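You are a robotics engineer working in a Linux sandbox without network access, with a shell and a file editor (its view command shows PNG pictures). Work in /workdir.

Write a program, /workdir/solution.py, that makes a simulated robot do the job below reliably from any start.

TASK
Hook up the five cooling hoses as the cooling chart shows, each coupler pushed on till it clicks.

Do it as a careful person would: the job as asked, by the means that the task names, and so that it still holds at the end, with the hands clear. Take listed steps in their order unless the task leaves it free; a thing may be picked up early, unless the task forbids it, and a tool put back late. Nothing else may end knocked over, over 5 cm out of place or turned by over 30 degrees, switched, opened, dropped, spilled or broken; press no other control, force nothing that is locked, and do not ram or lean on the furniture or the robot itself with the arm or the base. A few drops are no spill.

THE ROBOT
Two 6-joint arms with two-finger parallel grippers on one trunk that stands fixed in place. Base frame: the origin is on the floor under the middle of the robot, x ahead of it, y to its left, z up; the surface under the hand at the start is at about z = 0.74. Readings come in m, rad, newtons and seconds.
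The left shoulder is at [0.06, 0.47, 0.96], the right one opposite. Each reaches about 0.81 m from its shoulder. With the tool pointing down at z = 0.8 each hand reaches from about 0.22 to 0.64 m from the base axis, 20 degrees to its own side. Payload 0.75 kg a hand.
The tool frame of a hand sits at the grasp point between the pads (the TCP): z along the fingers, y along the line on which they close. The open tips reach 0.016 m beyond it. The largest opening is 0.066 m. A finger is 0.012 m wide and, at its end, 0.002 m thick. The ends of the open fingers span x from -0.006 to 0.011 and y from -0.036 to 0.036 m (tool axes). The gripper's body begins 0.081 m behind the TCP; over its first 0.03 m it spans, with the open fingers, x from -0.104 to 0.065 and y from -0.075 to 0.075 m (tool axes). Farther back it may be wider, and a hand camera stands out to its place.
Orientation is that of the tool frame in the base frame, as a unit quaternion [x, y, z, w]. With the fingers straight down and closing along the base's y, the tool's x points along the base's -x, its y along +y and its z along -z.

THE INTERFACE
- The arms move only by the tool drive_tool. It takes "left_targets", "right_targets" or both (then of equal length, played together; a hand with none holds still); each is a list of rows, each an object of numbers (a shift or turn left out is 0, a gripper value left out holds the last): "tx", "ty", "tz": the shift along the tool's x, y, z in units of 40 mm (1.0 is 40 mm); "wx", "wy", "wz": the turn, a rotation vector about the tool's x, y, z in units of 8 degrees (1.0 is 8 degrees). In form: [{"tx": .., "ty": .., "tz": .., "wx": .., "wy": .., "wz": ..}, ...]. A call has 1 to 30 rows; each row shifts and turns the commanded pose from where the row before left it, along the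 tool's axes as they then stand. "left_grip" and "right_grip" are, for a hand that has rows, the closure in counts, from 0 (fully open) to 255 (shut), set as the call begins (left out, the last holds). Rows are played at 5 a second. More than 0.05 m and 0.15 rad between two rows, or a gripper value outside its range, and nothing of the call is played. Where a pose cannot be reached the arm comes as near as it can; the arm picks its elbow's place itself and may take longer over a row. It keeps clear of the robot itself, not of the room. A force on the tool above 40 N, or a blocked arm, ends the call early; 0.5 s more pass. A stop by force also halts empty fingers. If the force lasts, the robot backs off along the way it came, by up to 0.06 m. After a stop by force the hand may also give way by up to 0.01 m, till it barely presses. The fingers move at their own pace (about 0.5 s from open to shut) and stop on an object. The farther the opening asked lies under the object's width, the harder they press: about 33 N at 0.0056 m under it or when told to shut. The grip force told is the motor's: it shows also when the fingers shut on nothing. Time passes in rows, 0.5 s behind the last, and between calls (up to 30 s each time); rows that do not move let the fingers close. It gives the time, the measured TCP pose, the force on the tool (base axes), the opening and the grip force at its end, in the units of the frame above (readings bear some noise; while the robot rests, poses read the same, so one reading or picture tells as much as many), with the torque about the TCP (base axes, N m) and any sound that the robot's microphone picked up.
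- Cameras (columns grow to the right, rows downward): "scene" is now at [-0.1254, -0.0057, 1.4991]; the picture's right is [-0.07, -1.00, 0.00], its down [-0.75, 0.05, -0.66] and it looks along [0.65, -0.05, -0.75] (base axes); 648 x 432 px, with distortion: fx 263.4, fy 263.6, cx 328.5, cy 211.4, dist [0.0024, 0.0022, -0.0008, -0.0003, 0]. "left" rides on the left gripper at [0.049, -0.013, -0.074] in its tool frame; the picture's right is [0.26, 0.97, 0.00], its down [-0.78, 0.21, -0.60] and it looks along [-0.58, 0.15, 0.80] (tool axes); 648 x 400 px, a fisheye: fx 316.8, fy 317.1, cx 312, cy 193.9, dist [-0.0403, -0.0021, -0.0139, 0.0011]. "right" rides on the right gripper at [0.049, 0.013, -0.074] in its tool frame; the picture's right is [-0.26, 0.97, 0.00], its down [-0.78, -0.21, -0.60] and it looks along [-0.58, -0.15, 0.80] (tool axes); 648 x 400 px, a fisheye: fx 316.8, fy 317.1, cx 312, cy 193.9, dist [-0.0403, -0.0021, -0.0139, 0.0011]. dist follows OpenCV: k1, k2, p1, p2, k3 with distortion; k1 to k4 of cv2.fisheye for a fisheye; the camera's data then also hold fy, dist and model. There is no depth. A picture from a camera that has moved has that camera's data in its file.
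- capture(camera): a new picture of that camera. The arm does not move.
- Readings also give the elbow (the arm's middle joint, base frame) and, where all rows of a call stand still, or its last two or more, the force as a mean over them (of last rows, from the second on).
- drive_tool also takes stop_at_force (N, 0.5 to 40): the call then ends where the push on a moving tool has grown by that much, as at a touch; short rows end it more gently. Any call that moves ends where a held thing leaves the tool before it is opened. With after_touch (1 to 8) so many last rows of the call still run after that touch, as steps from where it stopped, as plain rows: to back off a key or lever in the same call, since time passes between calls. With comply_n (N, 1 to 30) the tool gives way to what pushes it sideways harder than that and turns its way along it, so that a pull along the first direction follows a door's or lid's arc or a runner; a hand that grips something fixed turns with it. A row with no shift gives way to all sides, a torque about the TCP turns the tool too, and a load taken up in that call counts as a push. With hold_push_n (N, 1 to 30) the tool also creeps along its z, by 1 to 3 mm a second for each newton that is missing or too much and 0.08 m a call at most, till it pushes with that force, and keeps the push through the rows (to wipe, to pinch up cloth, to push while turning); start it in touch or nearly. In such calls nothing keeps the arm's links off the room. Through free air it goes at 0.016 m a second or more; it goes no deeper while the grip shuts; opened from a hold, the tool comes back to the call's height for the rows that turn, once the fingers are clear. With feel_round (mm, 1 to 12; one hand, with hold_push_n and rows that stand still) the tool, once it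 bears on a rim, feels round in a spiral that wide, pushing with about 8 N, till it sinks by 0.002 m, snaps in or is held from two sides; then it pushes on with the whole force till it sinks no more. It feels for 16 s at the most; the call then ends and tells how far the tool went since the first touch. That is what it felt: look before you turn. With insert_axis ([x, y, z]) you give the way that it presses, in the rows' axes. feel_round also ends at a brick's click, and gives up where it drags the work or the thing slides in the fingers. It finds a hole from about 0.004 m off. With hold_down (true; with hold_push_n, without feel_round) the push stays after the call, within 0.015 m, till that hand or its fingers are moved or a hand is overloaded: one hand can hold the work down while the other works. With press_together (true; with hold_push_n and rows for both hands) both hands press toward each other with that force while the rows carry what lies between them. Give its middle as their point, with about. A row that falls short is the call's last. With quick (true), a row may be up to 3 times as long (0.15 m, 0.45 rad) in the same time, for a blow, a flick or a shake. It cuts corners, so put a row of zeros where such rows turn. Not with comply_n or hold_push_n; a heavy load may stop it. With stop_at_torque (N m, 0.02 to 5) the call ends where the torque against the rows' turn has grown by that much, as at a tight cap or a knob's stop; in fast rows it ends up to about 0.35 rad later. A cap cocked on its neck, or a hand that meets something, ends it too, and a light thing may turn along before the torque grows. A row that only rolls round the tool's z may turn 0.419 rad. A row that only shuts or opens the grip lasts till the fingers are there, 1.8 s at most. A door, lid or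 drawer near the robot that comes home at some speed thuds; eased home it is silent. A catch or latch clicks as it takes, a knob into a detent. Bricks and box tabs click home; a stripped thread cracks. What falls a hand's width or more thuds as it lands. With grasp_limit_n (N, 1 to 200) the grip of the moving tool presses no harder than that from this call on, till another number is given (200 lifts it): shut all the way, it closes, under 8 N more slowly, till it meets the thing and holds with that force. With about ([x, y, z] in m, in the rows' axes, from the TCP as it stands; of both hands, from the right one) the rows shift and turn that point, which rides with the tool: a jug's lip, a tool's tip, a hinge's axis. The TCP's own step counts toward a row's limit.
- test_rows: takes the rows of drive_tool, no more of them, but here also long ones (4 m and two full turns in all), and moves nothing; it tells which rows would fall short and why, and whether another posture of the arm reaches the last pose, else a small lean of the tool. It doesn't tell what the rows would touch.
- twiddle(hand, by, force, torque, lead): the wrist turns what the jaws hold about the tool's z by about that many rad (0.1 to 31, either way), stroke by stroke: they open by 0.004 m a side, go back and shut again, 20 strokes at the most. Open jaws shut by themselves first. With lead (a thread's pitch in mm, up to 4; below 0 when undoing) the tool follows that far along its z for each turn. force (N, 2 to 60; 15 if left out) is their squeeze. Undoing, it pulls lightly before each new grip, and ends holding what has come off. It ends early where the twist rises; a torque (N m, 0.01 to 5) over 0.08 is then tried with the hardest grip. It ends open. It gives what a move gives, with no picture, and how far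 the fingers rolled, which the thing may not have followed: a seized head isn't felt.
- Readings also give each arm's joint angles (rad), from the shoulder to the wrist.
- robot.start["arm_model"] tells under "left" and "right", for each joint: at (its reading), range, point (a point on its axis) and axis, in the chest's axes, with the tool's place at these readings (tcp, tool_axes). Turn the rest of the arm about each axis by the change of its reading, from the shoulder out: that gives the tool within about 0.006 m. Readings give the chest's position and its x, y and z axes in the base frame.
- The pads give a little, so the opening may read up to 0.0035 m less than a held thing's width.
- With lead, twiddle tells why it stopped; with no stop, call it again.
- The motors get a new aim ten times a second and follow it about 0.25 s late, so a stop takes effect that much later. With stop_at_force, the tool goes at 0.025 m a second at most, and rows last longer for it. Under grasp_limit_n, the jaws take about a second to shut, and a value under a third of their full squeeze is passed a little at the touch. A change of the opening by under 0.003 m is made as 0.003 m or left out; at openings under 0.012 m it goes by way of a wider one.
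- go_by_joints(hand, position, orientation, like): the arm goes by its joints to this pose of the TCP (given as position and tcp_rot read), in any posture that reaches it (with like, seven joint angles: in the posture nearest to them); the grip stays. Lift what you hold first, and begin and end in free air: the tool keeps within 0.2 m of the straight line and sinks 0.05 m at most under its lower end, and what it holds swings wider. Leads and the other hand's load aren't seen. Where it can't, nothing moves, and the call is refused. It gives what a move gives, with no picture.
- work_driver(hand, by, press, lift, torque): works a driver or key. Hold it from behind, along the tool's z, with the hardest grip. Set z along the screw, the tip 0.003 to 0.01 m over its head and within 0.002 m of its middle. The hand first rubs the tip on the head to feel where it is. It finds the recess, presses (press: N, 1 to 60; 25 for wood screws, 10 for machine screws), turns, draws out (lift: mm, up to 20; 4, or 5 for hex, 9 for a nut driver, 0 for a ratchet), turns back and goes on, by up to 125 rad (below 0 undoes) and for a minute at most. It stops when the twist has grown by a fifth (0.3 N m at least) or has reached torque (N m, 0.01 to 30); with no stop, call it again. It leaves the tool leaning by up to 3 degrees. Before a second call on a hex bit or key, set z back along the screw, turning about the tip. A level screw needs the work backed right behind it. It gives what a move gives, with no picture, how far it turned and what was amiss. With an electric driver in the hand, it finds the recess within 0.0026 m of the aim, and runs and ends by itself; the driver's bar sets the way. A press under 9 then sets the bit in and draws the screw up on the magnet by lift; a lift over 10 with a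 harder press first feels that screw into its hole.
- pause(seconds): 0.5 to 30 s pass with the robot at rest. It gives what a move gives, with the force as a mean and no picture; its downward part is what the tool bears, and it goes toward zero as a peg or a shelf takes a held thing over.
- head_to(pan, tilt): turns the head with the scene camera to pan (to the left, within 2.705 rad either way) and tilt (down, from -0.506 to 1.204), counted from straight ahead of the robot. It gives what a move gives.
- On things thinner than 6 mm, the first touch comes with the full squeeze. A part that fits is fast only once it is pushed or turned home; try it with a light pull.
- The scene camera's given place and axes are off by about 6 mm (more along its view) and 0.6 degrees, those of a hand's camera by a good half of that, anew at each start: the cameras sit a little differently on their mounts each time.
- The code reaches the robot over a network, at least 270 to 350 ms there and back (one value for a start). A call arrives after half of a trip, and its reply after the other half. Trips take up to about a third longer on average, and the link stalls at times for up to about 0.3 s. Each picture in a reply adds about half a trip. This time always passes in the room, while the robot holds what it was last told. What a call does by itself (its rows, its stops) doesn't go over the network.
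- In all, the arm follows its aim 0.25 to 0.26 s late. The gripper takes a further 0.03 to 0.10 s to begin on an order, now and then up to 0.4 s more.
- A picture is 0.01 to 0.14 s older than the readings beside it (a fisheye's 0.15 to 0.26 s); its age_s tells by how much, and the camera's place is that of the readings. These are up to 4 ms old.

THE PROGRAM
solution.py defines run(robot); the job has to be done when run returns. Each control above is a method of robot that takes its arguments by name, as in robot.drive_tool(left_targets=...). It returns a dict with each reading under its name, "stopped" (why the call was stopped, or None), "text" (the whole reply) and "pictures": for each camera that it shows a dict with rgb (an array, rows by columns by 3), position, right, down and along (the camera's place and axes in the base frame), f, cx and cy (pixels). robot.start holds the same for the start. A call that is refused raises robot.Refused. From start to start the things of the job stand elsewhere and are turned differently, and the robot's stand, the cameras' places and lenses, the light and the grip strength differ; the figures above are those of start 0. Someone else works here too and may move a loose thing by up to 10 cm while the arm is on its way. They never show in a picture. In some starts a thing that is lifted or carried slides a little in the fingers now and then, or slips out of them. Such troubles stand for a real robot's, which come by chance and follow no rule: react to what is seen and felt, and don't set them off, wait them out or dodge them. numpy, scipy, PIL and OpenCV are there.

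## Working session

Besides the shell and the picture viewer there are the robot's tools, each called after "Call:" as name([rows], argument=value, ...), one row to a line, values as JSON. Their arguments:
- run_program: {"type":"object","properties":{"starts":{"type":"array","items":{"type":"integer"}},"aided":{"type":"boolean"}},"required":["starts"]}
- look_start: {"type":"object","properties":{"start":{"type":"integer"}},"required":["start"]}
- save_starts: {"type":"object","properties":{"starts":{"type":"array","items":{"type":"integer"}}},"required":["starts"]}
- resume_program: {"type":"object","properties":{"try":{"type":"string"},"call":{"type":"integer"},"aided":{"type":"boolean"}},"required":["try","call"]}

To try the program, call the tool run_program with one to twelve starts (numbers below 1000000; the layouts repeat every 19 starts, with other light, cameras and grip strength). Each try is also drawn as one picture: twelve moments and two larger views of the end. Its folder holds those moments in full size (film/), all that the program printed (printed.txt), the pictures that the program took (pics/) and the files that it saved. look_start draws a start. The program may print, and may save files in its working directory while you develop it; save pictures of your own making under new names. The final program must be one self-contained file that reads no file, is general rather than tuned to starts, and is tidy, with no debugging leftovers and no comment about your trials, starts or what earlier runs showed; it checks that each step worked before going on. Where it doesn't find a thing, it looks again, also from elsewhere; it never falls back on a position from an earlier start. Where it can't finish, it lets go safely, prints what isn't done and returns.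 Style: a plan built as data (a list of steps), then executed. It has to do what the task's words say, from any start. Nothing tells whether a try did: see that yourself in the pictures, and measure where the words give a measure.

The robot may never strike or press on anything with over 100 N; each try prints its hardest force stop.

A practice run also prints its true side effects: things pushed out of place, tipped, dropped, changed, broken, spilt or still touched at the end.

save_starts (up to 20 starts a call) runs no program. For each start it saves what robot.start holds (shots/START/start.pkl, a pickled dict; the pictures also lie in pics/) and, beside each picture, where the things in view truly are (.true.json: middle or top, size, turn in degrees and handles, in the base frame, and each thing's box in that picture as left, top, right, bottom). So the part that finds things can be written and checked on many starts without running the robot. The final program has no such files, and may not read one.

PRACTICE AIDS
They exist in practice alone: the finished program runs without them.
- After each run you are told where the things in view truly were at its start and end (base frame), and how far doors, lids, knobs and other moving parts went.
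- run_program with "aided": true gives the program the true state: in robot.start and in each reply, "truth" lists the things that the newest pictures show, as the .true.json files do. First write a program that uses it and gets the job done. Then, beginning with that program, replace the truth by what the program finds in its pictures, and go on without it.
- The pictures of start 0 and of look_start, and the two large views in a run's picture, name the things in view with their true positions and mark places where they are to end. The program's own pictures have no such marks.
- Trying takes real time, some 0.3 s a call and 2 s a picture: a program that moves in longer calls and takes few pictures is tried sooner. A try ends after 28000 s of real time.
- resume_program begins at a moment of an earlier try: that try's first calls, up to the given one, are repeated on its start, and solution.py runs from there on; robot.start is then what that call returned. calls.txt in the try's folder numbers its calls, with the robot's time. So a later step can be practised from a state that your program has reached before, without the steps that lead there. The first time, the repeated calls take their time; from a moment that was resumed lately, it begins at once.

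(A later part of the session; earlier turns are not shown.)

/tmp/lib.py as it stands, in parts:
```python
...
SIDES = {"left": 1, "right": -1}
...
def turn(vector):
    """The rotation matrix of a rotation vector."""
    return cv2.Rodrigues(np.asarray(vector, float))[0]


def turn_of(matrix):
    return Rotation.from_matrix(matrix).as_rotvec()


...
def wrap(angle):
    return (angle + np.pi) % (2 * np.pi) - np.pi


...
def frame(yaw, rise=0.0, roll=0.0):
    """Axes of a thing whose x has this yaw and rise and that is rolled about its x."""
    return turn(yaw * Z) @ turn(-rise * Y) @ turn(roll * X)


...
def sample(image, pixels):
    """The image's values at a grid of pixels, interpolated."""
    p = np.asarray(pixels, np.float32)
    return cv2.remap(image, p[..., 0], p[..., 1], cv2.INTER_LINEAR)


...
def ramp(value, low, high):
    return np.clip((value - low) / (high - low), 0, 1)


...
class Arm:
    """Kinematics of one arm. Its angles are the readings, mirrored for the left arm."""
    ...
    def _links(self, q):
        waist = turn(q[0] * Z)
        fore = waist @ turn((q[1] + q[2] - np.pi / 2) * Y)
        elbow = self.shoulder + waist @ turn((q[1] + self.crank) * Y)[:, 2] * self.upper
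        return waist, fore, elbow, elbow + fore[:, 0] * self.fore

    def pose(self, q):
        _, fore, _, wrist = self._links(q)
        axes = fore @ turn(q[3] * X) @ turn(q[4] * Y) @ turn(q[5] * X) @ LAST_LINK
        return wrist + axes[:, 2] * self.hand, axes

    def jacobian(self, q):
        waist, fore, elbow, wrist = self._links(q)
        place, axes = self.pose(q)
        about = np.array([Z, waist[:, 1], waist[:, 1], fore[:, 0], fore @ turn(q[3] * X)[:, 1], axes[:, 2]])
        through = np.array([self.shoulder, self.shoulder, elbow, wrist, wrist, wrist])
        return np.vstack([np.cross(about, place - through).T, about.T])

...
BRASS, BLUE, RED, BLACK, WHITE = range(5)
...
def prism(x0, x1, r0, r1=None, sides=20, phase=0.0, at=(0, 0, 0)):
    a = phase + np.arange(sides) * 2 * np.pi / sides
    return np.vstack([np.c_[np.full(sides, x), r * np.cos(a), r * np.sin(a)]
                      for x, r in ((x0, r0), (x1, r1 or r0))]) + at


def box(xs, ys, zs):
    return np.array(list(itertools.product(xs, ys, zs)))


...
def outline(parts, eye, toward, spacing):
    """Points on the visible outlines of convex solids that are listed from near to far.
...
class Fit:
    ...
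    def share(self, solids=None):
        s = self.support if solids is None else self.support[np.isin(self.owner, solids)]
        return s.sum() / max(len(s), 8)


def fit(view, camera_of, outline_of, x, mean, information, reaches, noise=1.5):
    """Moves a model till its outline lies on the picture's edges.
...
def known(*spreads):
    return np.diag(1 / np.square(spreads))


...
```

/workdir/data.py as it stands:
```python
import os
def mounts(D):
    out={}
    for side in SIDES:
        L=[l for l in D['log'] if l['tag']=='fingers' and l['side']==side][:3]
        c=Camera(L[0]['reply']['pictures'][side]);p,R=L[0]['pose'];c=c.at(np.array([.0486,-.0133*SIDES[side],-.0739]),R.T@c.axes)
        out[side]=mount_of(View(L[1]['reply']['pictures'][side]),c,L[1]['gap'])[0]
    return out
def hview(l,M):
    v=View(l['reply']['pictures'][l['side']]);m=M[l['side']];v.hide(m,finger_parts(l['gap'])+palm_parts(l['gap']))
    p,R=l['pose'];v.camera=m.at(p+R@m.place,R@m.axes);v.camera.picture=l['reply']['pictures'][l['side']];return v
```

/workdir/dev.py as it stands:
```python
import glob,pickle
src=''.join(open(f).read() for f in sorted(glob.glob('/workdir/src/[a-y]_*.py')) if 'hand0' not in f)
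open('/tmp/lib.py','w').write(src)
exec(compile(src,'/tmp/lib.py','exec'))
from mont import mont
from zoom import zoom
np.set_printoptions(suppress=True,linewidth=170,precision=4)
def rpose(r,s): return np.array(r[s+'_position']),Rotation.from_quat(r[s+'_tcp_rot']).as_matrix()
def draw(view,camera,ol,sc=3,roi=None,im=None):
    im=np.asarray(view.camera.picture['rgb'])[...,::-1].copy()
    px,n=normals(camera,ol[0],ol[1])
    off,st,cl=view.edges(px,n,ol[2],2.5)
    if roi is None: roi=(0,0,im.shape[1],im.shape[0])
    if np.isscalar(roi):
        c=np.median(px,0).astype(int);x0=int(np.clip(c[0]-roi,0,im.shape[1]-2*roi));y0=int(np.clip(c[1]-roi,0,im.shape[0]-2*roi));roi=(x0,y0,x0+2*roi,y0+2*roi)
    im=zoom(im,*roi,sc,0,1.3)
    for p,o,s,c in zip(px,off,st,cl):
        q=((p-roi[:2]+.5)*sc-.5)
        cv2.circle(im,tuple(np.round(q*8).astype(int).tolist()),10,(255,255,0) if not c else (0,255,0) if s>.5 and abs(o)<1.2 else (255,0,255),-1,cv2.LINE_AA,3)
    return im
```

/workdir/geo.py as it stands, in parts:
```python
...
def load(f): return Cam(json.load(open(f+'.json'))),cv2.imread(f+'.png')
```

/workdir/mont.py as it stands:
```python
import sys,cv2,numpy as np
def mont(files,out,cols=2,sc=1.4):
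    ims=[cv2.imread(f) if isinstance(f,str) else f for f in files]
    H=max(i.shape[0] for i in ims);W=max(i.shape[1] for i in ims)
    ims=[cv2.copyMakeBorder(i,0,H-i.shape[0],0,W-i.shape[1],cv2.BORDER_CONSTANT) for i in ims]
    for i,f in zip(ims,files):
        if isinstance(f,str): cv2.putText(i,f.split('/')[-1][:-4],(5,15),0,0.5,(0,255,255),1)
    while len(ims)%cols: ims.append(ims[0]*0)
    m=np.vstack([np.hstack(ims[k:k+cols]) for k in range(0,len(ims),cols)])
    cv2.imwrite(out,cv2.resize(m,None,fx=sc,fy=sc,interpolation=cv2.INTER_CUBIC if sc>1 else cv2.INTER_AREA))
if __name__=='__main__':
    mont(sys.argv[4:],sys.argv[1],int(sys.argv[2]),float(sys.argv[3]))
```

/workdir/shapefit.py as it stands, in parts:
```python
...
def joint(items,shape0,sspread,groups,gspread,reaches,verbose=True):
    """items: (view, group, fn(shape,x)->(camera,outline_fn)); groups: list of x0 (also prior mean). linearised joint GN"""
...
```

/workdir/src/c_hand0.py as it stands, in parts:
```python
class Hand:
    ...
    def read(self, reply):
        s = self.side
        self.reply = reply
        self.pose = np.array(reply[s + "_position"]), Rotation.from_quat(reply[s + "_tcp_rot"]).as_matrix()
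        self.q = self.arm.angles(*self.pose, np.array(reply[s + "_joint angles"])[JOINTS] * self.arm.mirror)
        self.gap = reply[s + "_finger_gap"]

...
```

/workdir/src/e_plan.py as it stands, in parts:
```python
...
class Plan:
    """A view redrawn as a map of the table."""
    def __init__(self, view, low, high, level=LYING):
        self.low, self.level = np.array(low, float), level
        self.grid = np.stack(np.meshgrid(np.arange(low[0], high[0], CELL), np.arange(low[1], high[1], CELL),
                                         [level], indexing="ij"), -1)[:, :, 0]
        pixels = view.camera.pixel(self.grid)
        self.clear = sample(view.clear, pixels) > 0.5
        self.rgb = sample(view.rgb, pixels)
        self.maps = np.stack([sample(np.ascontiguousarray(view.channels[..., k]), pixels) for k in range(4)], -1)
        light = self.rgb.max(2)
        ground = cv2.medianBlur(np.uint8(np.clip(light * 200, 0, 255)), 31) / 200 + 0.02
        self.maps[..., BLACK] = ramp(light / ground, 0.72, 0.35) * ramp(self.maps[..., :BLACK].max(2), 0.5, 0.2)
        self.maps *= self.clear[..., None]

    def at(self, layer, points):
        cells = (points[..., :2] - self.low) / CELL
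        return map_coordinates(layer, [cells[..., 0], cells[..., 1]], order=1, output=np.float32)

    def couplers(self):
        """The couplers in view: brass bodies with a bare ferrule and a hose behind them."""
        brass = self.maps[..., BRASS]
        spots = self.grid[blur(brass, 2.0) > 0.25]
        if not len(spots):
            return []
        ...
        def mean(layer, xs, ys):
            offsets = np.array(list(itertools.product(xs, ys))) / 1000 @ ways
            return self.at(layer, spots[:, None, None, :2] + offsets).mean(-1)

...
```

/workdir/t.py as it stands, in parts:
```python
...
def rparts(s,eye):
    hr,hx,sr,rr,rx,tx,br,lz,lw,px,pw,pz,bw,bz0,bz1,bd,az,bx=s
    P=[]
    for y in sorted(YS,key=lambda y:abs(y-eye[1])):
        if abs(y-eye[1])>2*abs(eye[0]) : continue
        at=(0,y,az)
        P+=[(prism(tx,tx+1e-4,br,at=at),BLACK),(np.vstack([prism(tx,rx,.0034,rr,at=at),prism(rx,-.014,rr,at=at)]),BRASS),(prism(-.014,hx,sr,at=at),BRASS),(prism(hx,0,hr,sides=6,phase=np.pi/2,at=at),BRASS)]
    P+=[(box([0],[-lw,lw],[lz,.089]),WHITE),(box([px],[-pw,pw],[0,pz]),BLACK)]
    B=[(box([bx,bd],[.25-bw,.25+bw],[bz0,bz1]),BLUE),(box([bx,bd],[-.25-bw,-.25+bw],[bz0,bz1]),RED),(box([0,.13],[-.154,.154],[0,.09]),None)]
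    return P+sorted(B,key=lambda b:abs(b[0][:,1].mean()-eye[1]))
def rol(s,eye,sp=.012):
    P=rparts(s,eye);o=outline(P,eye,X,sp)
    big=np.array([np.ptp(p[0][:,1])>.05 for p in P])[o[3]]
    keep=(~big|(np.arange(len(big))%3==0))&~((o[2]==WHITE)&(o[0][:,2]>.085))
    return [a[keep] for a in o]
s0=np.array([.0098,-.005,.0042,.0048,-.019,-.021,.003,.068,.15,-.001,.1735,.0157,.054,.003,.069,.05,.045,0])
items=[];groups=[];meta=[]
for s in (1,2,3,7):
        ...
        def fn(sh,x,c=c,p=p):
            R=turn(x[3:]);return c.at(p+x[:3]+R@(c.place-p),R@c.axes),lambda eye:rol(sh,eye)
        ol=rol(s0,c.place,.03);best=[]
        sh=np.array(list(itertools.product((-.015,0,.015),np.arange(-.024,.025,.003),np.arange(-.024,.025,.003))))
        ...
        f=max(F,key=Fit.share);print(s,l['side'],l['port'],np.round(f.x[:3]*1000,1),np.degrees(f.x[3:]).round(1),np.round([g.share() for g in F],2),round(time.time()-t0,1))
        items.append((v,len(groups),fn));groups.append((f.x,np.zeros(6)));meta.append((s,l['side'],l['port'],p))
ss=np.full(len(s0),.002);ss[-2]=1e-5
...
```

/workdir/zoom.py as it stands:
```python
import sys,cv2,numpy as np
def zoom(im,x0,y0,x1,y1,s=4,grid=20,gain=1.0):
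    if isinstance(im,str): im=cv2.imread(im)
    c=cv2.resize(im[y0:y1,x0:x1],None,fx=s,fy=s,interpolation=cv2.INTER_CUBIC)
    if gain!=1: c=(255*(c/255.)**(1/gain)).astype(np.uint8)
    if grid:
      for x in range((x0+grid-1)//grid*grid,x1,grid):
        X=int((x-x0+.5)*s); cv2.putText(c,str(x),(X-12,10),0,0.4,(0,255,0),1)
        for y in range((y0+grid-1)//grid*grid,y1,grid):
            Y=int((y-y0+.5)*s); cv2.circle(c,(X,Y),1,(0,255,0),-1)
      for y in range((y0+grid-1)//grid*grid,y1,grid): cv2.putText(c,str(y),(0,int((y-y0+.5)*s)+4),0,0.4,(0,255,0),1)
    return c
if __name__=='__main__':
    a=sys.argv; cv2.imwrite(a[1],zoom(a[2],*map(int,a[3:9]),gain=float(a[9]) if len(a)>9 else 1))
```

View /workdir/v/a.png

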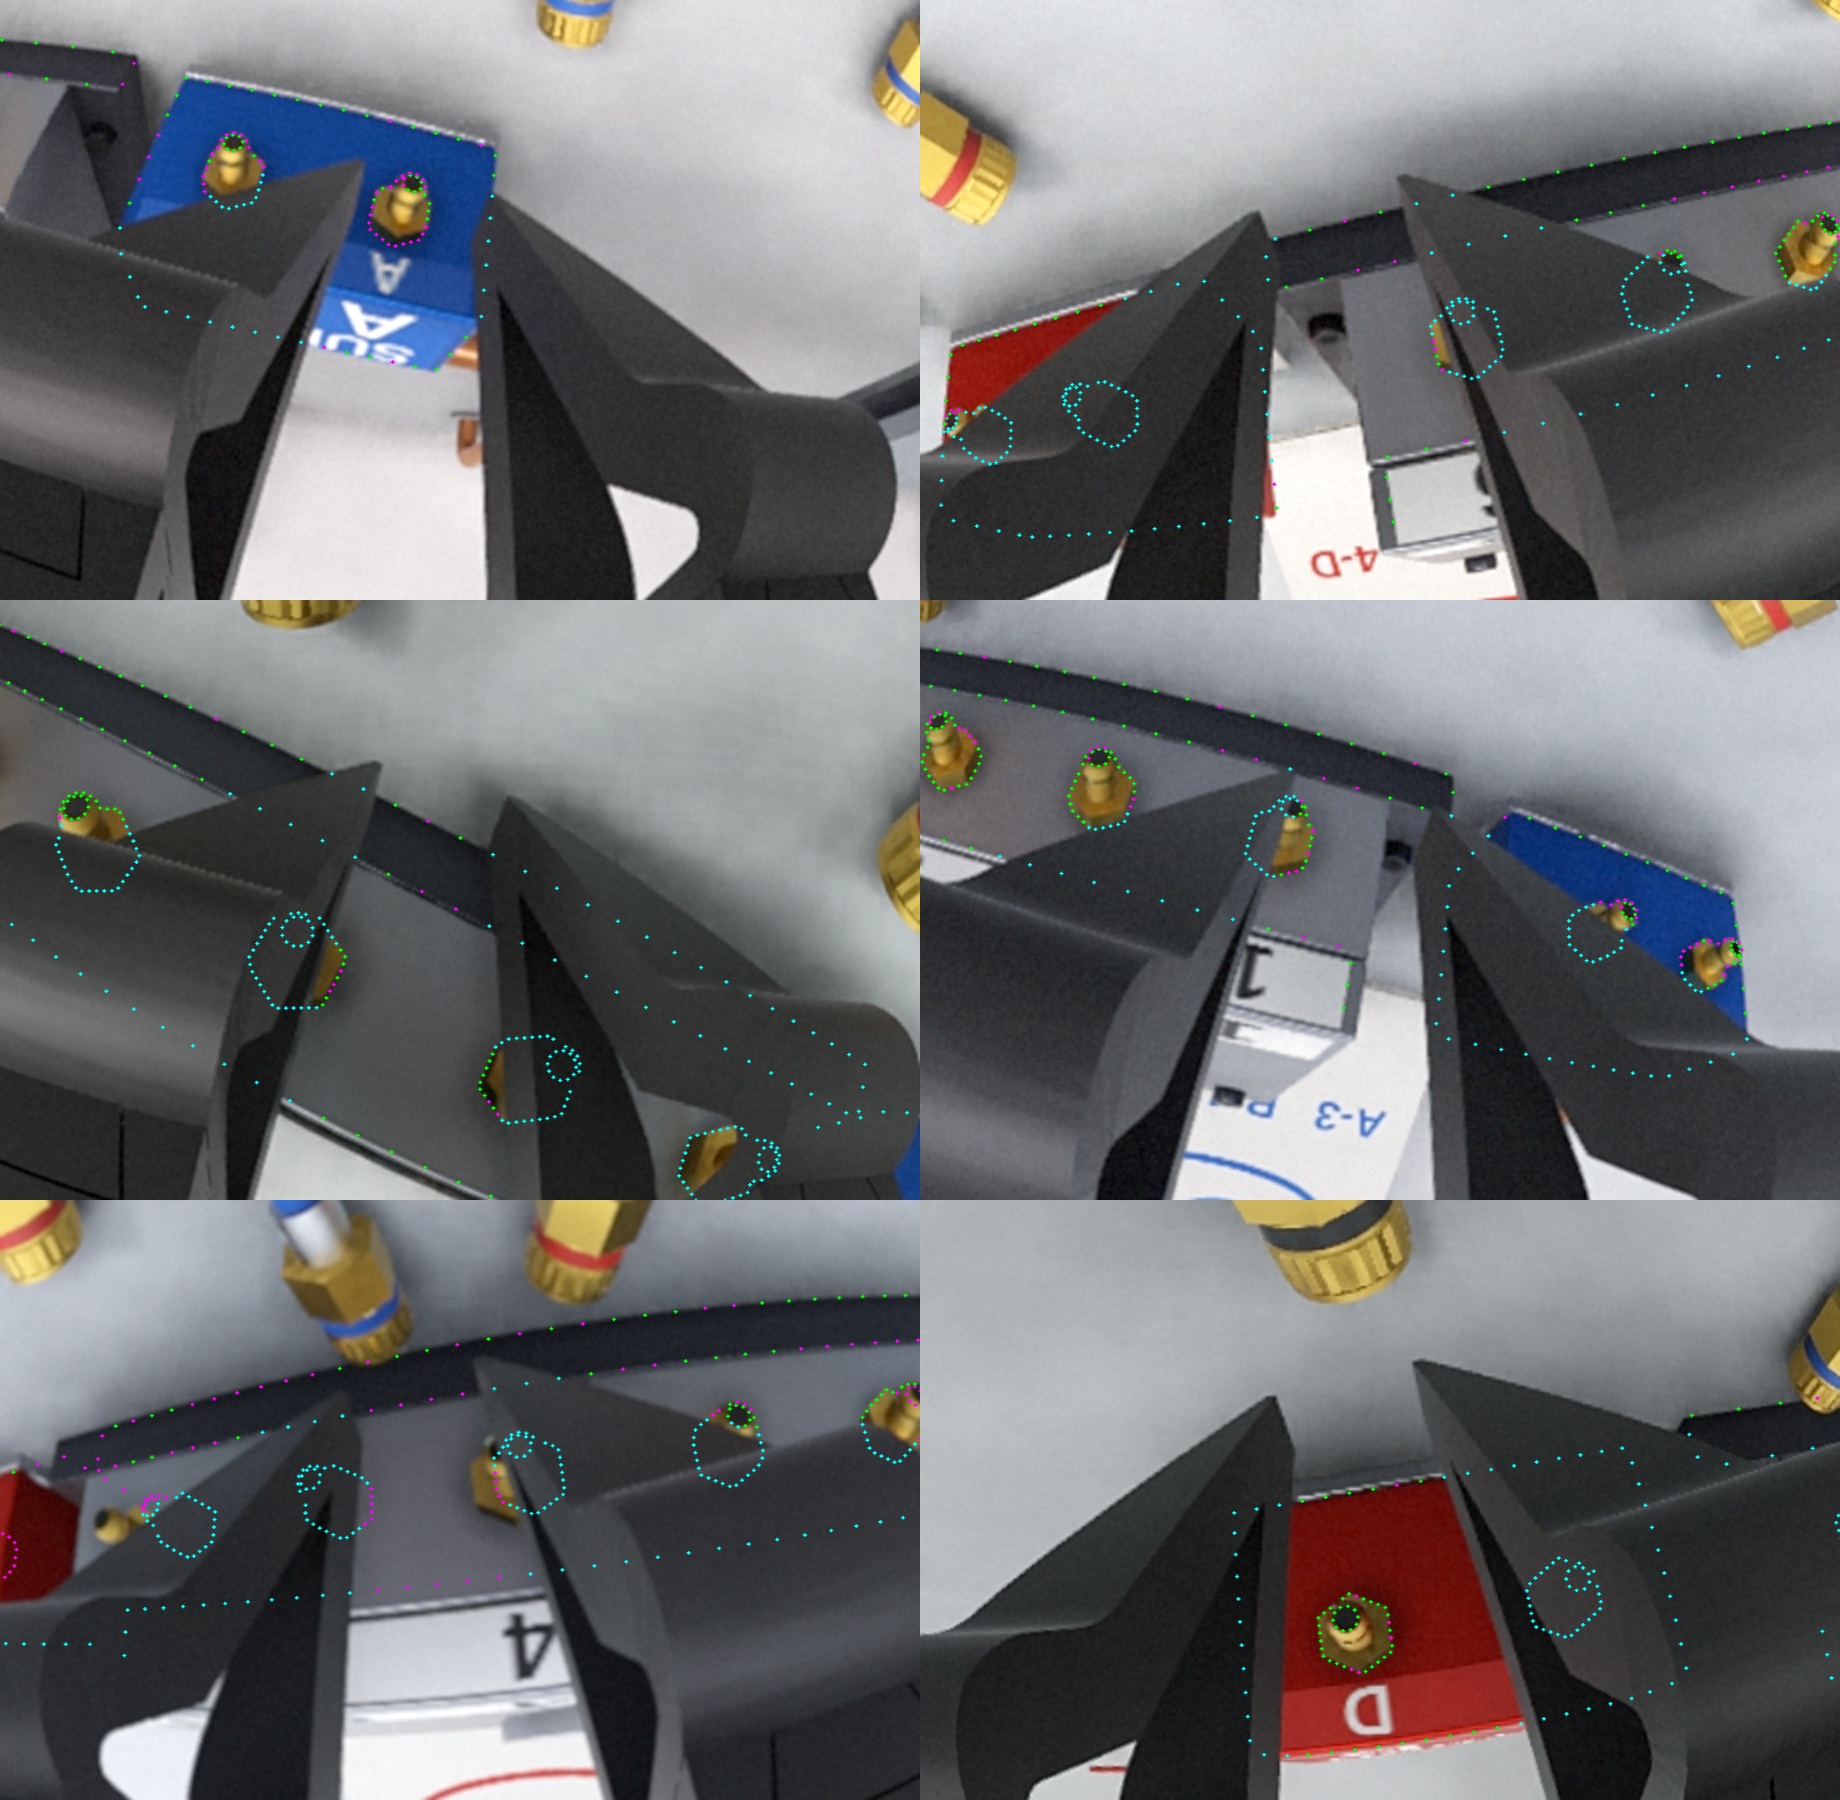

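```bash
cd /workdir && python - <<'EOF'
s=open('t.py').read()
a=s.index('        ol=rol(s0,c.place,.03)');b=s.index('        items.append')
s=s[:a]+'''        cand=[x for x,m in zip(XS,META) if m[0]==s and m[1]==l['side']]
        F=[fit(v,lambda x:fn(s0,x)[0],lambda e:rol(s0,e),x,np.zeros(6),known(*[.02]*3,*[.06]*3),(12,8,5,3,3)) for x in cand]
        f=max(F,key=Fit.share);SH.append(f.share())
'''+s[b:]
s=s.replace("items=[];groups=[];meta=[]","items=[];groups=[];meta=[];SH=[];s0,XS,META=pickle.load(open('/tmp/rig.pkl','rb'));s0[2]=.004")
s=s.replace("prism(hx,0,hr","prism(hx,.001,hr").replace("box([0,.13]","box([0.001,.13]")
s+='''
for x,m,h in zip(xs,meta,SH): print(m[0],m[1][0],m[2],np.round(x[:3]*1000,1),np.degrees(x[3:]).round(1),round(h,2))
'''
open('t.py','w').write(s)
EOF
python t.py >/dev/null; python t.py; cp t.py rigfit.py
```

```text
6 0.317 [  9.    -6.25   3.68   4.35 -16.52 -19.61   2.63  68.81 149.99   2.33 175.06  16.74  54.35   6.95  70.56  53.94  45.     2.11]
4 0.264 [  9.01  -6.29   3.51   4.34 -16.7  -19.67   2.61  68.77 149.99   2.34 175.14  16.58  54.4    6.89  70.45  54.22  45.     2.17]
3 0.225 [  9.03  -6.26   3.8    4.33 -16.81 -19.69   2.61  68.74 150.     2.35 175.06  16.53  54.39   6.85  70.5   54.    45.     2.19]
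3 0.217 [  9.04  -6.27   3.71   4.34 -16.71 -19.69   2.61  68.75 150.01   2.34 175.19  16.53  54.39   6.86  70.53  54.12  45.     2.17]
3 0.217 [  9.04  -6.26   3.54   4.34 -16.75 -19.69   2.61  68.75 150.02   2.36 175.04  16.51  54.38   6.88  70.52  54.12  45.     2.19]
sd [0.03 0.13 0.32 0.06 0.35 0.09 0.03 0.06 0.12 0.16 0.23 0.06 0.11 0.14 0.26 1.16 0.01 0.2 ]
1 l 0.275 [18.  -5.9 -0. ] [-0.  -0.2  2. ] 0.73
1 l 0.275 [19.8 -4.8 -0.7] [-0.3 -0.5  1.5] 0.68
1 l 0.275 [17.5 -7.1  0.7] [ 0.7 -1.3  2.9] 0.73
1 l 0.125 [19.  -5.5 -0.4] [-0.  -0.3  2. ] 0.77
1 l 0.125 [19.4 -5.4 -0.3] [-0.  -0.4  1.9] 0.83
1 l 0.125 [19.8 -5.4 -0.5] [ 0.1 -0.7  1.9] 0.83
1 l 0.025 [19.5 -5.8 -1.1] [-0.  -0.4  1.9] 0.79
1 l 0.025 [19.9 -5.6 -1. ] [-0.1 -0.3  1.8] 0.78
1 l 0.025 [19.8 -5.7 -1.1] [-0.  -0.4  1.9] 0.8
1 r -0.275 [ 13.8 -11.    0. ] [ 1.9 -0.  -1.1] 0.77
1 r -0.275 [ 13.6 -10.9   0.2] [ 1.5 -0.2 -1.4] 0.81
1 r -0.275 [ 13.8 -11.9  -0.2] [ 1.4  0.3 -1.4] 0.86
1 r -0.125 [ 13.1 -10.4  -1.4] [ 1.8  0.7 -0.8] 0.76
1 r -0.125 [ 13.8 -10.5  -1.4] [ 1.7  0.6 -1. ] 0.79
1 r -0.125 [ 13.8 -11.1  -1.2] [ 1.7  0.7 -1. ] 0.74
1 r -0.025 [ 13.3 -10.   -2.2] [ 1.8  1.1 -0.3] 0.77
1 r -0.025 [ 13.9 -10.2  -2.3] [ 1.8  0.9 -0.4] 0.76
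1 r -0.025 [ 14.4 -10.6  -1.6] [ 1.8  1.  -0.6] 0.78
2 l 0.275 [32.9 11.2  0.6] [ 1.3 -0.6 -2.4] 0.72
2 l 0.275 [33.6 11.3  0.2] [ 1.3 -1.  -2.4] 0.8
2 l 0.275 [31.6 10.8  1.9] [ 1.9 -1.4 -1.6] 0.79
2 l 0.125 [33.1 11.4  0.7] [ 1.2 -0.5 -2.5] 0.76
2 l 0.125 [33.4 10.9  0.7] [ 1.1 -0.6 -2.4] 0.8
2 l 0.125 [33.6 11.   0.8] [ 1.1 -0.6 -2.5] 0.86
2 l 0.025 [33.2 11.7  0.7] [ 0.9 -1.3 -2.3] 0.82
2 l 0.025 [33.6 11.2  0.9] [ 1.1 -1.4 -2.2] 0.84
2 l 0.025 [33.5 11.4  1.2] [ 1.1 -1.3 -2.2] 0.86
2 r -0.275 [32.1 10.1 -0. ] [ 2.2 -0.6 -2.1] 0.78
2 r -0.275 [33.3  9.7 -0.5] [ 2.3 -0.6 -1.9] 0.73
2 r -0.275 [30.9 11.2  0.2] [ 1.3 -2.  -3.3] 0.67
2 r -0.125 [31.6 10.8 -1. ] [ 2.  -0.2 -2.3] 0.78
2 r -0.125 [31.6 10.7 -0.8] [ 2.  -0.3 -2.3] 0.84
2 r -0.125 [32.6 10.4 -0.7] [ 2.  -0.3 -2.2] 0.84
2 r -0.025 [31.7 11.1 -1.3] [ 2.   0.1 -2. ] 0.82
2 r -0.025 [32.  10.8 -1.5] [ 2. -0. -2.] 0.83
2 r -0.025 [32.4 10.8 -1.1] [ 2.   0.  -2.1] 0.82
3 l 0.275 [20.8  0.4 -0.8] [-3.1  0.1  2.4] 0.68
3 l 0.275 [22.1  1.4 -1. ] [-3.2  0.1  2.2] 0.68
3 l 0.275 [21.8  1.2 -0.8] [-2.8 -0.6  2.6] 0.72
3 l 0.125 [20.9 -0.7 -1.1] [-2.9  0.8  2.4] 0.8
3 l 0.125 [21.6 -0.3 -1.3] [-3.   0.9  2.4] 0.84
3 l 0.125 [22.   0.  -0.6] [-2.9  0.9  2.5] 0.88
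3 l 0.025 [21.2 -1.2 -1.9] [-2.9  1.3  1.9] 0.77
3 l 0.025 [21.9 -0.8 -1.5] [-2.9  1.2  1.9] 0.8
3 l 0.025 [22.1 -0.7 -1.3] [-2.9  0.9  2.1] 0.82
3 r -0.275 [30.1 -3.3  1.7] [-3.1 -0.3 -0.5] 0.66
3 r -0.275 [30.8 -3.5  1.6] [-2.9 -0.7 -0.2] 0.71
3 r -0.275 [28.9 -1.4  2.5] [-3.7 -2.1 -1.4] 0.67
3 r -0.125 [32.1 -4.5  1.9] [-2.7 -1.3 -0.6] 0.69
3 r -0.125 [31.6 -4.4  2. ] [-2.8 -1.3 -0.4] 0.71
3 r -0.125 [31.6 -4.   1.8] [-2.7 -1.6 -0.4] 0.76
3 r -0.025 [31.8 -5.   2.2] [-2.6 -1.5 -0.8] 0.72
3 r -0.025 [32.  -4.8  2. ] [-2.6 -1.7 -0.8] 0.68
3 r -0.025 [31.1 -5.1  1.9] [-2.6 -1.9 -0.6] 0.67
7 l 0.275 [0.7 2.2 0.1] [-0.2 -0.8 -1.1] 0.8
7 l 0.275 [1.  2.1 0. ] [-0.2 -0.9 -1.3] 0.76
7 l 0.275 [-0.2  0.5  1.2] [ 0.4 -1.1 -0.7] 0.76
7 l 0.125 [0.4 1.7 1.3] [-0.  -0.8 -0.9] 0.83
7 l 0.125 [0.4 1.6 1. ] [-0.1 -1.  -0.9] 0.88
7 l 0.125 [0.3 1.4 1. ] [ 0.  -0.9 -0.7] 0.8
7 l 0.025 [-0.8  1.9  1.6] [-0.1 -1.  -0.7] 0.78
7 l 0.025 [-0.5  2.2  1.7] [-0.1 -1.  -0.9] 0.8
7 l 0.025 [-0.4  2.1  1.3] [-0.1 -1.1 -0.8] 0.8
7 r -0.275 [-0.7  9.1  1.7] [-0.8 -1.3  3.6] 0.81
7 r -0.275 [-1.4 10.1  1.3] [-0.6 -1.4  3.6] 0.76
7 r -0.275 [-1.1  9.6  0.1] [-0.4 -1.6  4.1] 0.88
7 r -0.125 [-1.2  9.   0.7] [-0.5 -1.   3.6] 0.84
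7 r -0.125 [-1.3  9.2  0.8] [-0.5 -1.   3.7] 0.8
7 r -0.125 [-1.6  9.7  0.5] [-0.6 -1.2  3.6] 0.88
7 r -0.025 [-1.1  9.   0.3] [-0.5 -1.2  3.7] 0.84
7 r -0.025 [-1.   9.3  0.4] [-0.4 -1.   3.7] 0.79
7 r -0.025 [-0.6  9.1  0.6] [-0.5 -1.   3.7] 0.81
```

```bash
cd /workdir && cp /tmp/rig.pkl rig.pkl && python - <<'EOF'
s=open('src/e_plan.py').read()
a=s.index("        self.rgb = sample(view.rgb, pixels)");b=s.index("    def at(self, layer")
s=s[:a]+'''        rgb = sample(view.rgb, pixels)
        top = rgb.max(2)
        bare = self.clear & (top - rgb.min(2) < 0.25 * top) & (top > 0.4)
        rgb = rgb / (np.median(rgb[bare], axis=0) if bare.any() else 1)
        light = np.where(self.clear, rgb[..., 1], 1)
        ground = cv2.medianBlur(np.uint8(np.clip(light * 160, 80, 255)), 31) / 160
        r, g, b = np.moveaxis((rgb / ground[..., None]).astype(np.float32), 2, 0)
        total = r + g + b + 0.3
        dark = ramp(g, 0.85, 0.45)
        brass = ramp((np.minimum(r, g) - b) / total, 0.02, 0.15)
        blue = ramp((b - r) / total, 0.04, 0.15)
        red = ramp((r - g - 0.8 * np.maximum(g - b, 0)) / total, 0.03, 0.13)
        black = ramp(np.maximum(r, b), 0.72, 0.35) * (1 - np.maximum(brass, np.maximum(blue, red)))
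        self.maps = np.stack([brass, blue * dark, red * dark, black], -1) * self.clear[..., None]

'''+s[b:]
open('src/e_plan.py','w').write(s)
EOF
cat >> src/d_models.py <<'EOF'


PORTS = dict(zip("AB123456CD", 0.05 * np.array([5.5, 4.5, 2.5, 1.5, 0.5, -0.5, -1.5, -2.5, -4.5, -5.5])))
PORT_HEIGHT = 0.045
NIPPLE = 0.0219
EOF
cat > t.py <<'EOF'
exec(open('shapefit.py').read());exec(open('data.py').read())
_,XS,META=pickle.load(open('rig.pkl','rb'))
def cparts(s,k,eye):
    hr,h0,h1,rr,r1,sr,s1,cr,cx,fr,f0,tr=s
    P=[(prism(-.034,f0,tr),k),(prism(f0,h0,fr),None),(prism(h0,h1,hr,sides=6),BRASS),(prism(h1,r1,rr),k),(np.vstack([prism(r1,cx,sr),prism(cx,s1,sr,cr)]),BRASS)]
    return P
def col(s,k,eye):
    o=outline(cparts(s,k,eye),eye,-eye,.008);keep=o[0][:,0]>-.0335
    return [a[keep] for a in o]
s0=np.array([.011,-.010,.008,.0096,.013,.0093,.022,.0085,.021,.006,-.022,.0045])
items=[];groups=[];meta=[]
for s in (1,2,3,7):
    D=pickle.load(open(f'runs/013_start{s}/log.pkl','rb'));M=mounts(D)
    for l in D['log']:
        if l['tag']!='coupler': continue
        v=hview(l,M);dr=np.median([x[3:] for x,m in zip(XS,META) if m[:2]==(s,l['side'])],0);p=l['pose'][0]
        c=v.camera=v.camera.at(p+turn(dr)@(v.camera.place-p),turn(dr)@v.camera.axes)
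        T=l['target'];tp=np.array(T['centre'])
        cs=Plan(v,tp[:2]-.15,tp[:2]+.15).couplers()
        print(s,l['side'],[(np.round((q.place-tp)[:2]*1000).tolist(),round(np.degrees(wrap(q.yaw-np.radians(T['yaw']+90)))),q.colour,round(float(q.score),2)) for q in cs if np.linalg.norm(q.place-tp)<.04])
        for q in cs:
            if q.score<.55 or np.linalg.norm(q.place-c.place)>.2 or q.place[0]>l.get('rig',[.53])[0]: continue
            def fn(sh,x,c=c,q=q):
                R=frame(q.yaw+x[3],x[4],x[5]);return c.at(R.T@(c.place-q.place-x[:3]),R.T@c.axes),lambda eye:col(sh,q.colour,eye)
            F=[fit(v,lambda x:fn(s0,x)[0],lambda e:col(s0,q.colour,e),np.r_[0,0,0,0,0,r],np.r_[0,0,0,0,0,r],known(.01,.01,.004,.2,.03,1),(12,8,5,3,3)) for r in np.radians([0,20,40])]
            f=max(F,key=Fit.share)
            if f.share()>.4 and len(f.support)>100: items.append((v,len(groups),fn));groups.append((f.x,np.r_[0,0,0,0,0,f.x[5]]));meta.append((s,q,T))
ss=np.full(len(s0),.002);ss[6]=1e-5;ss[0]=1e-4
sh,xs=joint(items,s0,ss,groups,[.01,.01,.004,.2,.03,1],[5,4,3,3,3])
xs=np.array(xs);print(len(xs),xs.mean(0),xs.std(0),np.round(np.degrees(xs[:,5])%60))
ims=[]
for v,g,fn in items[::max(1,len(items)//20)][:20]:
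    cam,ol=fn(sh,xs[g]);ims.append(draw(v,cam,ol(cam.place),3,60))
mont(ims,'v/a.png',5,1)
EOF
python t.py | cut -c1-150 | awk 'NR%3==0||NR>42'
```

```text
1 left [([4.0, -4.0], -2, 2, 0.8)]
1 left [([10.0, -12.0], 1, 1, 0.75), ([-10.0, -12.0], 69, 3, 0.55)]
1 right [([10.0, 2.0], 0, 2, 0.92)]
1 right [([8.0, 0.0], 2, 1, 0.75)]
2 left [([8.0, 2.0], 2, 2, 0.92)]
2 right [([14.0, 2.0], 2, 3, 0.86)]
2 right [([12.0, -2.0], -3, 1, 0.74)]
3 left [([0.0, -6.0], -6, 1, 0.67)]
3 left [([14.0, -2.0], -5, 1, 0.76)]
3 right [([-2.0, 0.0], -2, 3, 0.91)]
3 right [([6.0, 2.0], -178, 3, 0.69), ([12.0, -32.0], -125, 3, 0.52)]
7 left [([8.0, -2.0], -3, 1, 0.84)]
7 right [([12.0, -4.0], 0, 3, 0.92)]
7 right [([16.0, -8.0], -4, 1, 0.75), ([-4.0, -2.0], 4, 1, 0.55)]
7 right [([10.0, -6.0], -4, 1, 0.69)]
7 right [([8.0, -8.0], 154, 3, 0.72), ([28.0, -10.0], 139, 3, 0.51), ([36.0, 2.0], 116, 3, 0.31)]
5 0.246 [ 10.83  -9.34   6.21   9.03  10.6    9.55  22.     8.58  20.8    6.   -22.48   4.29]
4 0.242 [ 10.84  -8.9    6.23   9.44  10.39   9.75  22.     8.84  20.93   6.   -22.18   4.3 ]
3 0.214 [ 10.87  -8.8    6.08   9.61  10.29   9.79  22.     8.92  21.04   6.   -22.12   4.3 ]
3 0.2 [ 10.86  -8.76   6.03   9.66  10.25   9.79  22.     8.9   21.06   6.   -22.08   4.3 ]
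3 0.204 [ 10.87  -8.73   6.02   9.69  10.26   9.79  22.     8.89  21.12   6.   -22.05   4.3 ]
sd [0.05 0.25 0.26 0.08 0.22 0.06 0.01 0.26 0.23 2.   0.28 0.03]
58 [-0.0058  0.0002 -0.0014 -0.002  -0.002   0.3909] [0.0033 0.0042 0.002  0.0861 0.0096 0.3948] [30. 30. 31. 30. 30. 30. 34. 31. 30. 30. 30. 29. 32. 
 28. 16. 29. 36. 20. 32. 33. 31. 32. 30. 28. 23. 29. 30. 31. 30.]
```

View /workdir/v/a.png

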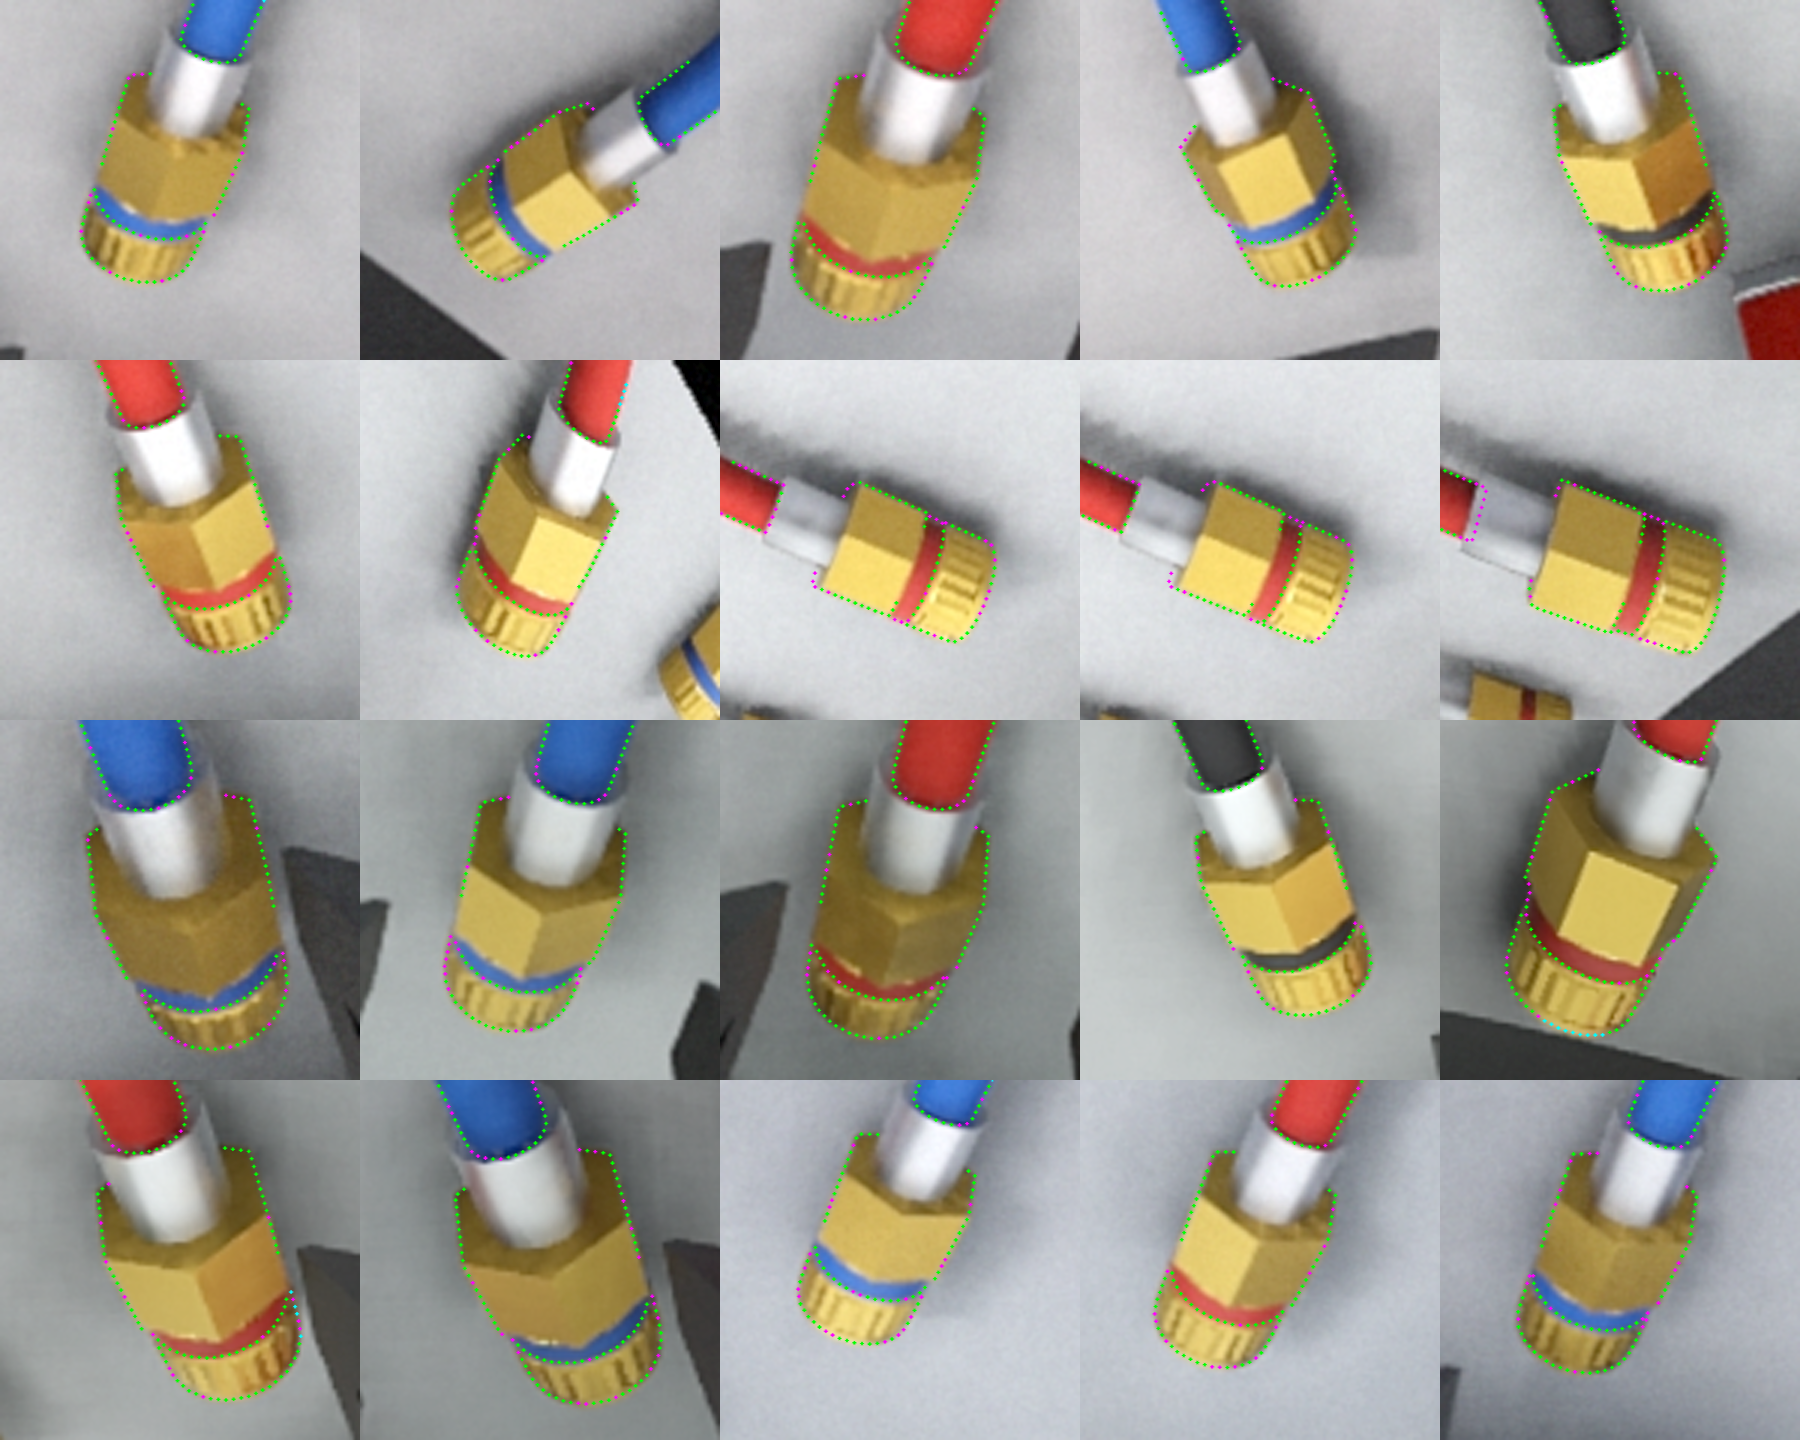

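```bash
cd /workdir && cp t.py coupfit.py && cat > t.py <<'EOF'
exec(open('dev.py').read())
import matplotlib
EOF
cat > t.py <<'EOF'
exec(open('dev.py').read())
rows=[]
for s in (1,2,3,7):
    D=pickle.load(open(f'runs/013_start{s}/log.pkl','rb'))
    for side in SIDES:
        A=Arm(D['start'],side)
        for q0,qc,q,stp,n in D['moves'][side]:
            if stp: continue
            J=A.jacobian(q);w,f,el,wr=A._links(q)
            rows.append((s,SIDES[side],*(q-q0),*(q-qc),np.hypot(*(el-A.shoulder)[:2])*np.sign(q[1]+A.crank),np.hypot(*(wr-el)[:2]),*J[2],n))
R=np.array(rows)
for j in range(6):
    for sg in (1,-1):
        m=R[:,2+j]*sg>.012
        e=R[m,8+j]*1000
        print(j,sg,m.sum(),'mean %.1f sd %.1f'%(e.mean(),e.std()),' per arm',[round(float(np.mean(R[m&(R[:,0]==s)&(R[:,1]==k),8+j])*1000),1) if (m&(R[:,0]==s)&(R[:,1]==k)).any() else None for s in (1,2,3,7) for k in (1,-1)],end=' ')
        F=np.c_[np.ones(m.sum()),R[m,16+j]];c=np.linalg.lstsq(F,e,rcond=None)[0];print('fit',c.round(1),'res %.1f'%(e-F@c).std())
j=1
m=np.abs(R[:,2+j])>.003
o=np.argsort(R[m,2+j]);print(np.round(R[m][o][::3][:,[2+j,8+j,16+j]]*1000).astype(int).tolist())
EOF
python t.py
```

```text
0 1 44 mean -4.3 sd 2.2  per arm [-5.3, -4.1, -3.9, -5.1, -5.5, -4.3, -1.1, -5.4] fit [-4.3  0. ] res 2.2
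0 -1 45 mean 5.0 sd 1.8  per arm [6.2, 4.7, 4.4, 3.8, 4.5, 6.0, 4.6, 5.8] fit [5. 0.] res 1.8
1 1 115 mean 6.2 sd 4.1  per arm [5.6, 6.6, 6.6, 5.9, 4.8, 7.6, 6.8, 5.9] fit [ -8.3 -28.9] res 3.5
1 -1 54 mean 31.6 sd 21.8  per arm [32.6, 35.0, 36.3, 32.2, 10.7, 36.0, 39.4, 32.6] fit [ -41.6 -146.2] res 18.7
2 1 62 mean -1.6 sd 5.1  per arm [-2.5, -3.9, 0.1, 0.9, -2.9, -0.5, -1.8, -1.8] fit [ 2.1 12.3] res 5.1
2 -1 87 mean 16.2 sd 5.5  per arm [18.8, 17.5, 16.4, 16.1, 13.5, 15.6, 17.4, 14.2] fit [  6.2 -33.2] res 5.4
3 1 70 mean 13.9 sd 105.1  per arm [-4.5, -1.2, -2.4, 1.7, 103.6, -3.7, -7.7, -0.5] fit [ 13.8 -14.2] res 105.1
3 -1 75 mean 3.5 sd 10.6  per arm [2.1, 6.2, -1.5, 5.7, -5.3, 2.8, -3.0, 11.1] fit [  3.1 -58.9] res 10.2
4 1 68 mean 0.9 sd 20.0  per arm [-2.1, -1.6, -0.4, -3.8, 17.3, -2.0, 1.0, -1.1] fit [  -5.9 -227.5] res 19.0
4 -1 101 mean 3.7 sd 6.0  per arm [4.1, 2.0, 4.6, 2.8, 7.0, 2.4, 2.9, 4.1] fit [  1.7 -88.1] res 5.3
5 1 73 mean -5.4 sd 11.2  per arm [-7.5, -5.4, -3.4, -7.1, 3.3, -3.2, 1.9, -12.2] fit [-5.4 -0. ] res 11.2
5 -1 70 mean -11.5 sd 103.7  per arm [4.7, 3.2, 2.8, -0.6, -85.0, 9.6, 8.9, 8.9] fit [-11.5   0. ] res 103.7
[[-232, -122, -314], [-191, 36, -552], [-183, 30, -415], [-180, 31, -417], [-175, 26, -410], [-170, 29, -379], [-168, 39, -543], [-162, 29, -421], [-157, 35, -489], [-142, 35, -524], [-139, 35, -500], [-135, 35, -504], [-133, 44, -645], [-130, 28, -483], [-123, 41, -571], [-100, 38, -488], [-78, 36, -527], [-70, 43, -560], [4, 9, -388], [58, 4, -520], [65, 5, -492], [69, 12, -599], [72, 11, -593], [76, 9, -580], [77, 2, -489], [78, 1, -541], [79, 8, -505], [82, 6, -520], [83, 8, -604], [83, 8, -508], [84, 8, -518], [85, 6, -532], [87, 8, -589], [87, 4, -519], [89, 5, -488], [90, 9, -682], [93, 8, -560], [98, 2, -465], [99, 4, -459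], [102, 6, -439], [103, 1, -420], [103, 6, -480], [104, 5, -437], [105, 8, -416], [106, 7, -490], [109, 2, -410], [113, 3, -415], [117, 9, -436], [126, 7, -414], [134, 2, -417], [140, 3, -380], [151, 7, -403], [164, 10, -523], [192, 5, -522], [217, 6, -572], [227, 5, -572], [242, 4, -498]]
```

```bash
cd /workdir && cat >> t.py <<'EOF'
print('---')
for s in (1,2,3,7):
    D=pickle.load(open(f'runs/013_start{s}/log.pkl','rb'))
    for side in SIDES:
        A=Arm(D['start'],side)
        for i,(q0,qc,q,stp,n) in enumerate(D['moves'][side]):
            if np.abs(q-qc).max()>.05: print(s,side,i,n,q0.round(2),qc.round(2),q.round(2),((A.pose(q)[0]-A.pose(qc)[0])*1000).round(),np.degrees(turn_of(A.pose(q)[1]@A.pose(qc)[1].T)).round(1))
ok=np.abs(R[:,8:14]).max(1)<.05
for j in range(6):
    m=(np.abs(R[:,2+j])>.012)&ok;sg=np.sign(R[m,2+j]);L=-R[m,16+j];e=R[m,8+j]*1000
    F=np.c_[L*0+1,L,-sg,-sg*np.abs(L)] if j in(1,2,3,4) else np.c_[L*0+1,-sg]
    r=least_squares(lambda c:F@c-e,np.zeros(F.shape[1]),loss='soft_l1');print(j,r.x.round(1),'mad',np.median(np.abs(r.fun)).round(2),'sd',r.fun.std().round(2),L.min().round(2),L.max().round(2))
EOF
python t.py | sed -n '/---/,$p'
```

```text
---
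3 left 5 4 [-0.58 -0.15  2.52  0.06  0.26 -0.09] [-0.59  0.06  2.58 -0.62 -0.03  0.6 ] [-0.59  0.03  2.57  0.19  0.02 -0.2 ] [-0. -1.  6.] [ 0.2  0.6 -0.7]
3 left 6 3 [-0.59  0.03  2.57  0.19  0.02 -0.2 ] [-0.59  0.2   2.56 -0.11 -0.15  0.08] [-0.59  0.04  2.57  0.25  0.02 -0.26] [-9.  4. 35.] [ 0.2  0.7 -0.6]
3 left 7 3 [-0.59  0.04  2.57  0.25  0.02 -0.26] [-0.59 -0.07  2.52  0.09  0.17 -0.11] [-0.59 -0.19  2.51  0.05  0.33 -0.07] [-13.   9.  25.] [1.1 1.6 0.2]
0 [0.3 4.6] mad 1.22 sd 1.97 -0.0 -0.0
1 [-0.5 41.6  2.8 22.4] mad 2.07 sd 2.75 0.38 0.68
2 [ 1.  22.9  3.4 16.8] mad 2.97 sd 4.99 0.23 0.4
3 [  0.3  47.3   4.4 -27.3] mad 3.98 sd 8.11 -0.09 0.09
4 [-0.1 30.9  2.2 18.2] mad 2.14 sd 3.64 -0.03 0.11
5 [-0.9  4.7] mad 5.0 sd 9.39 -0.0 0.0
```

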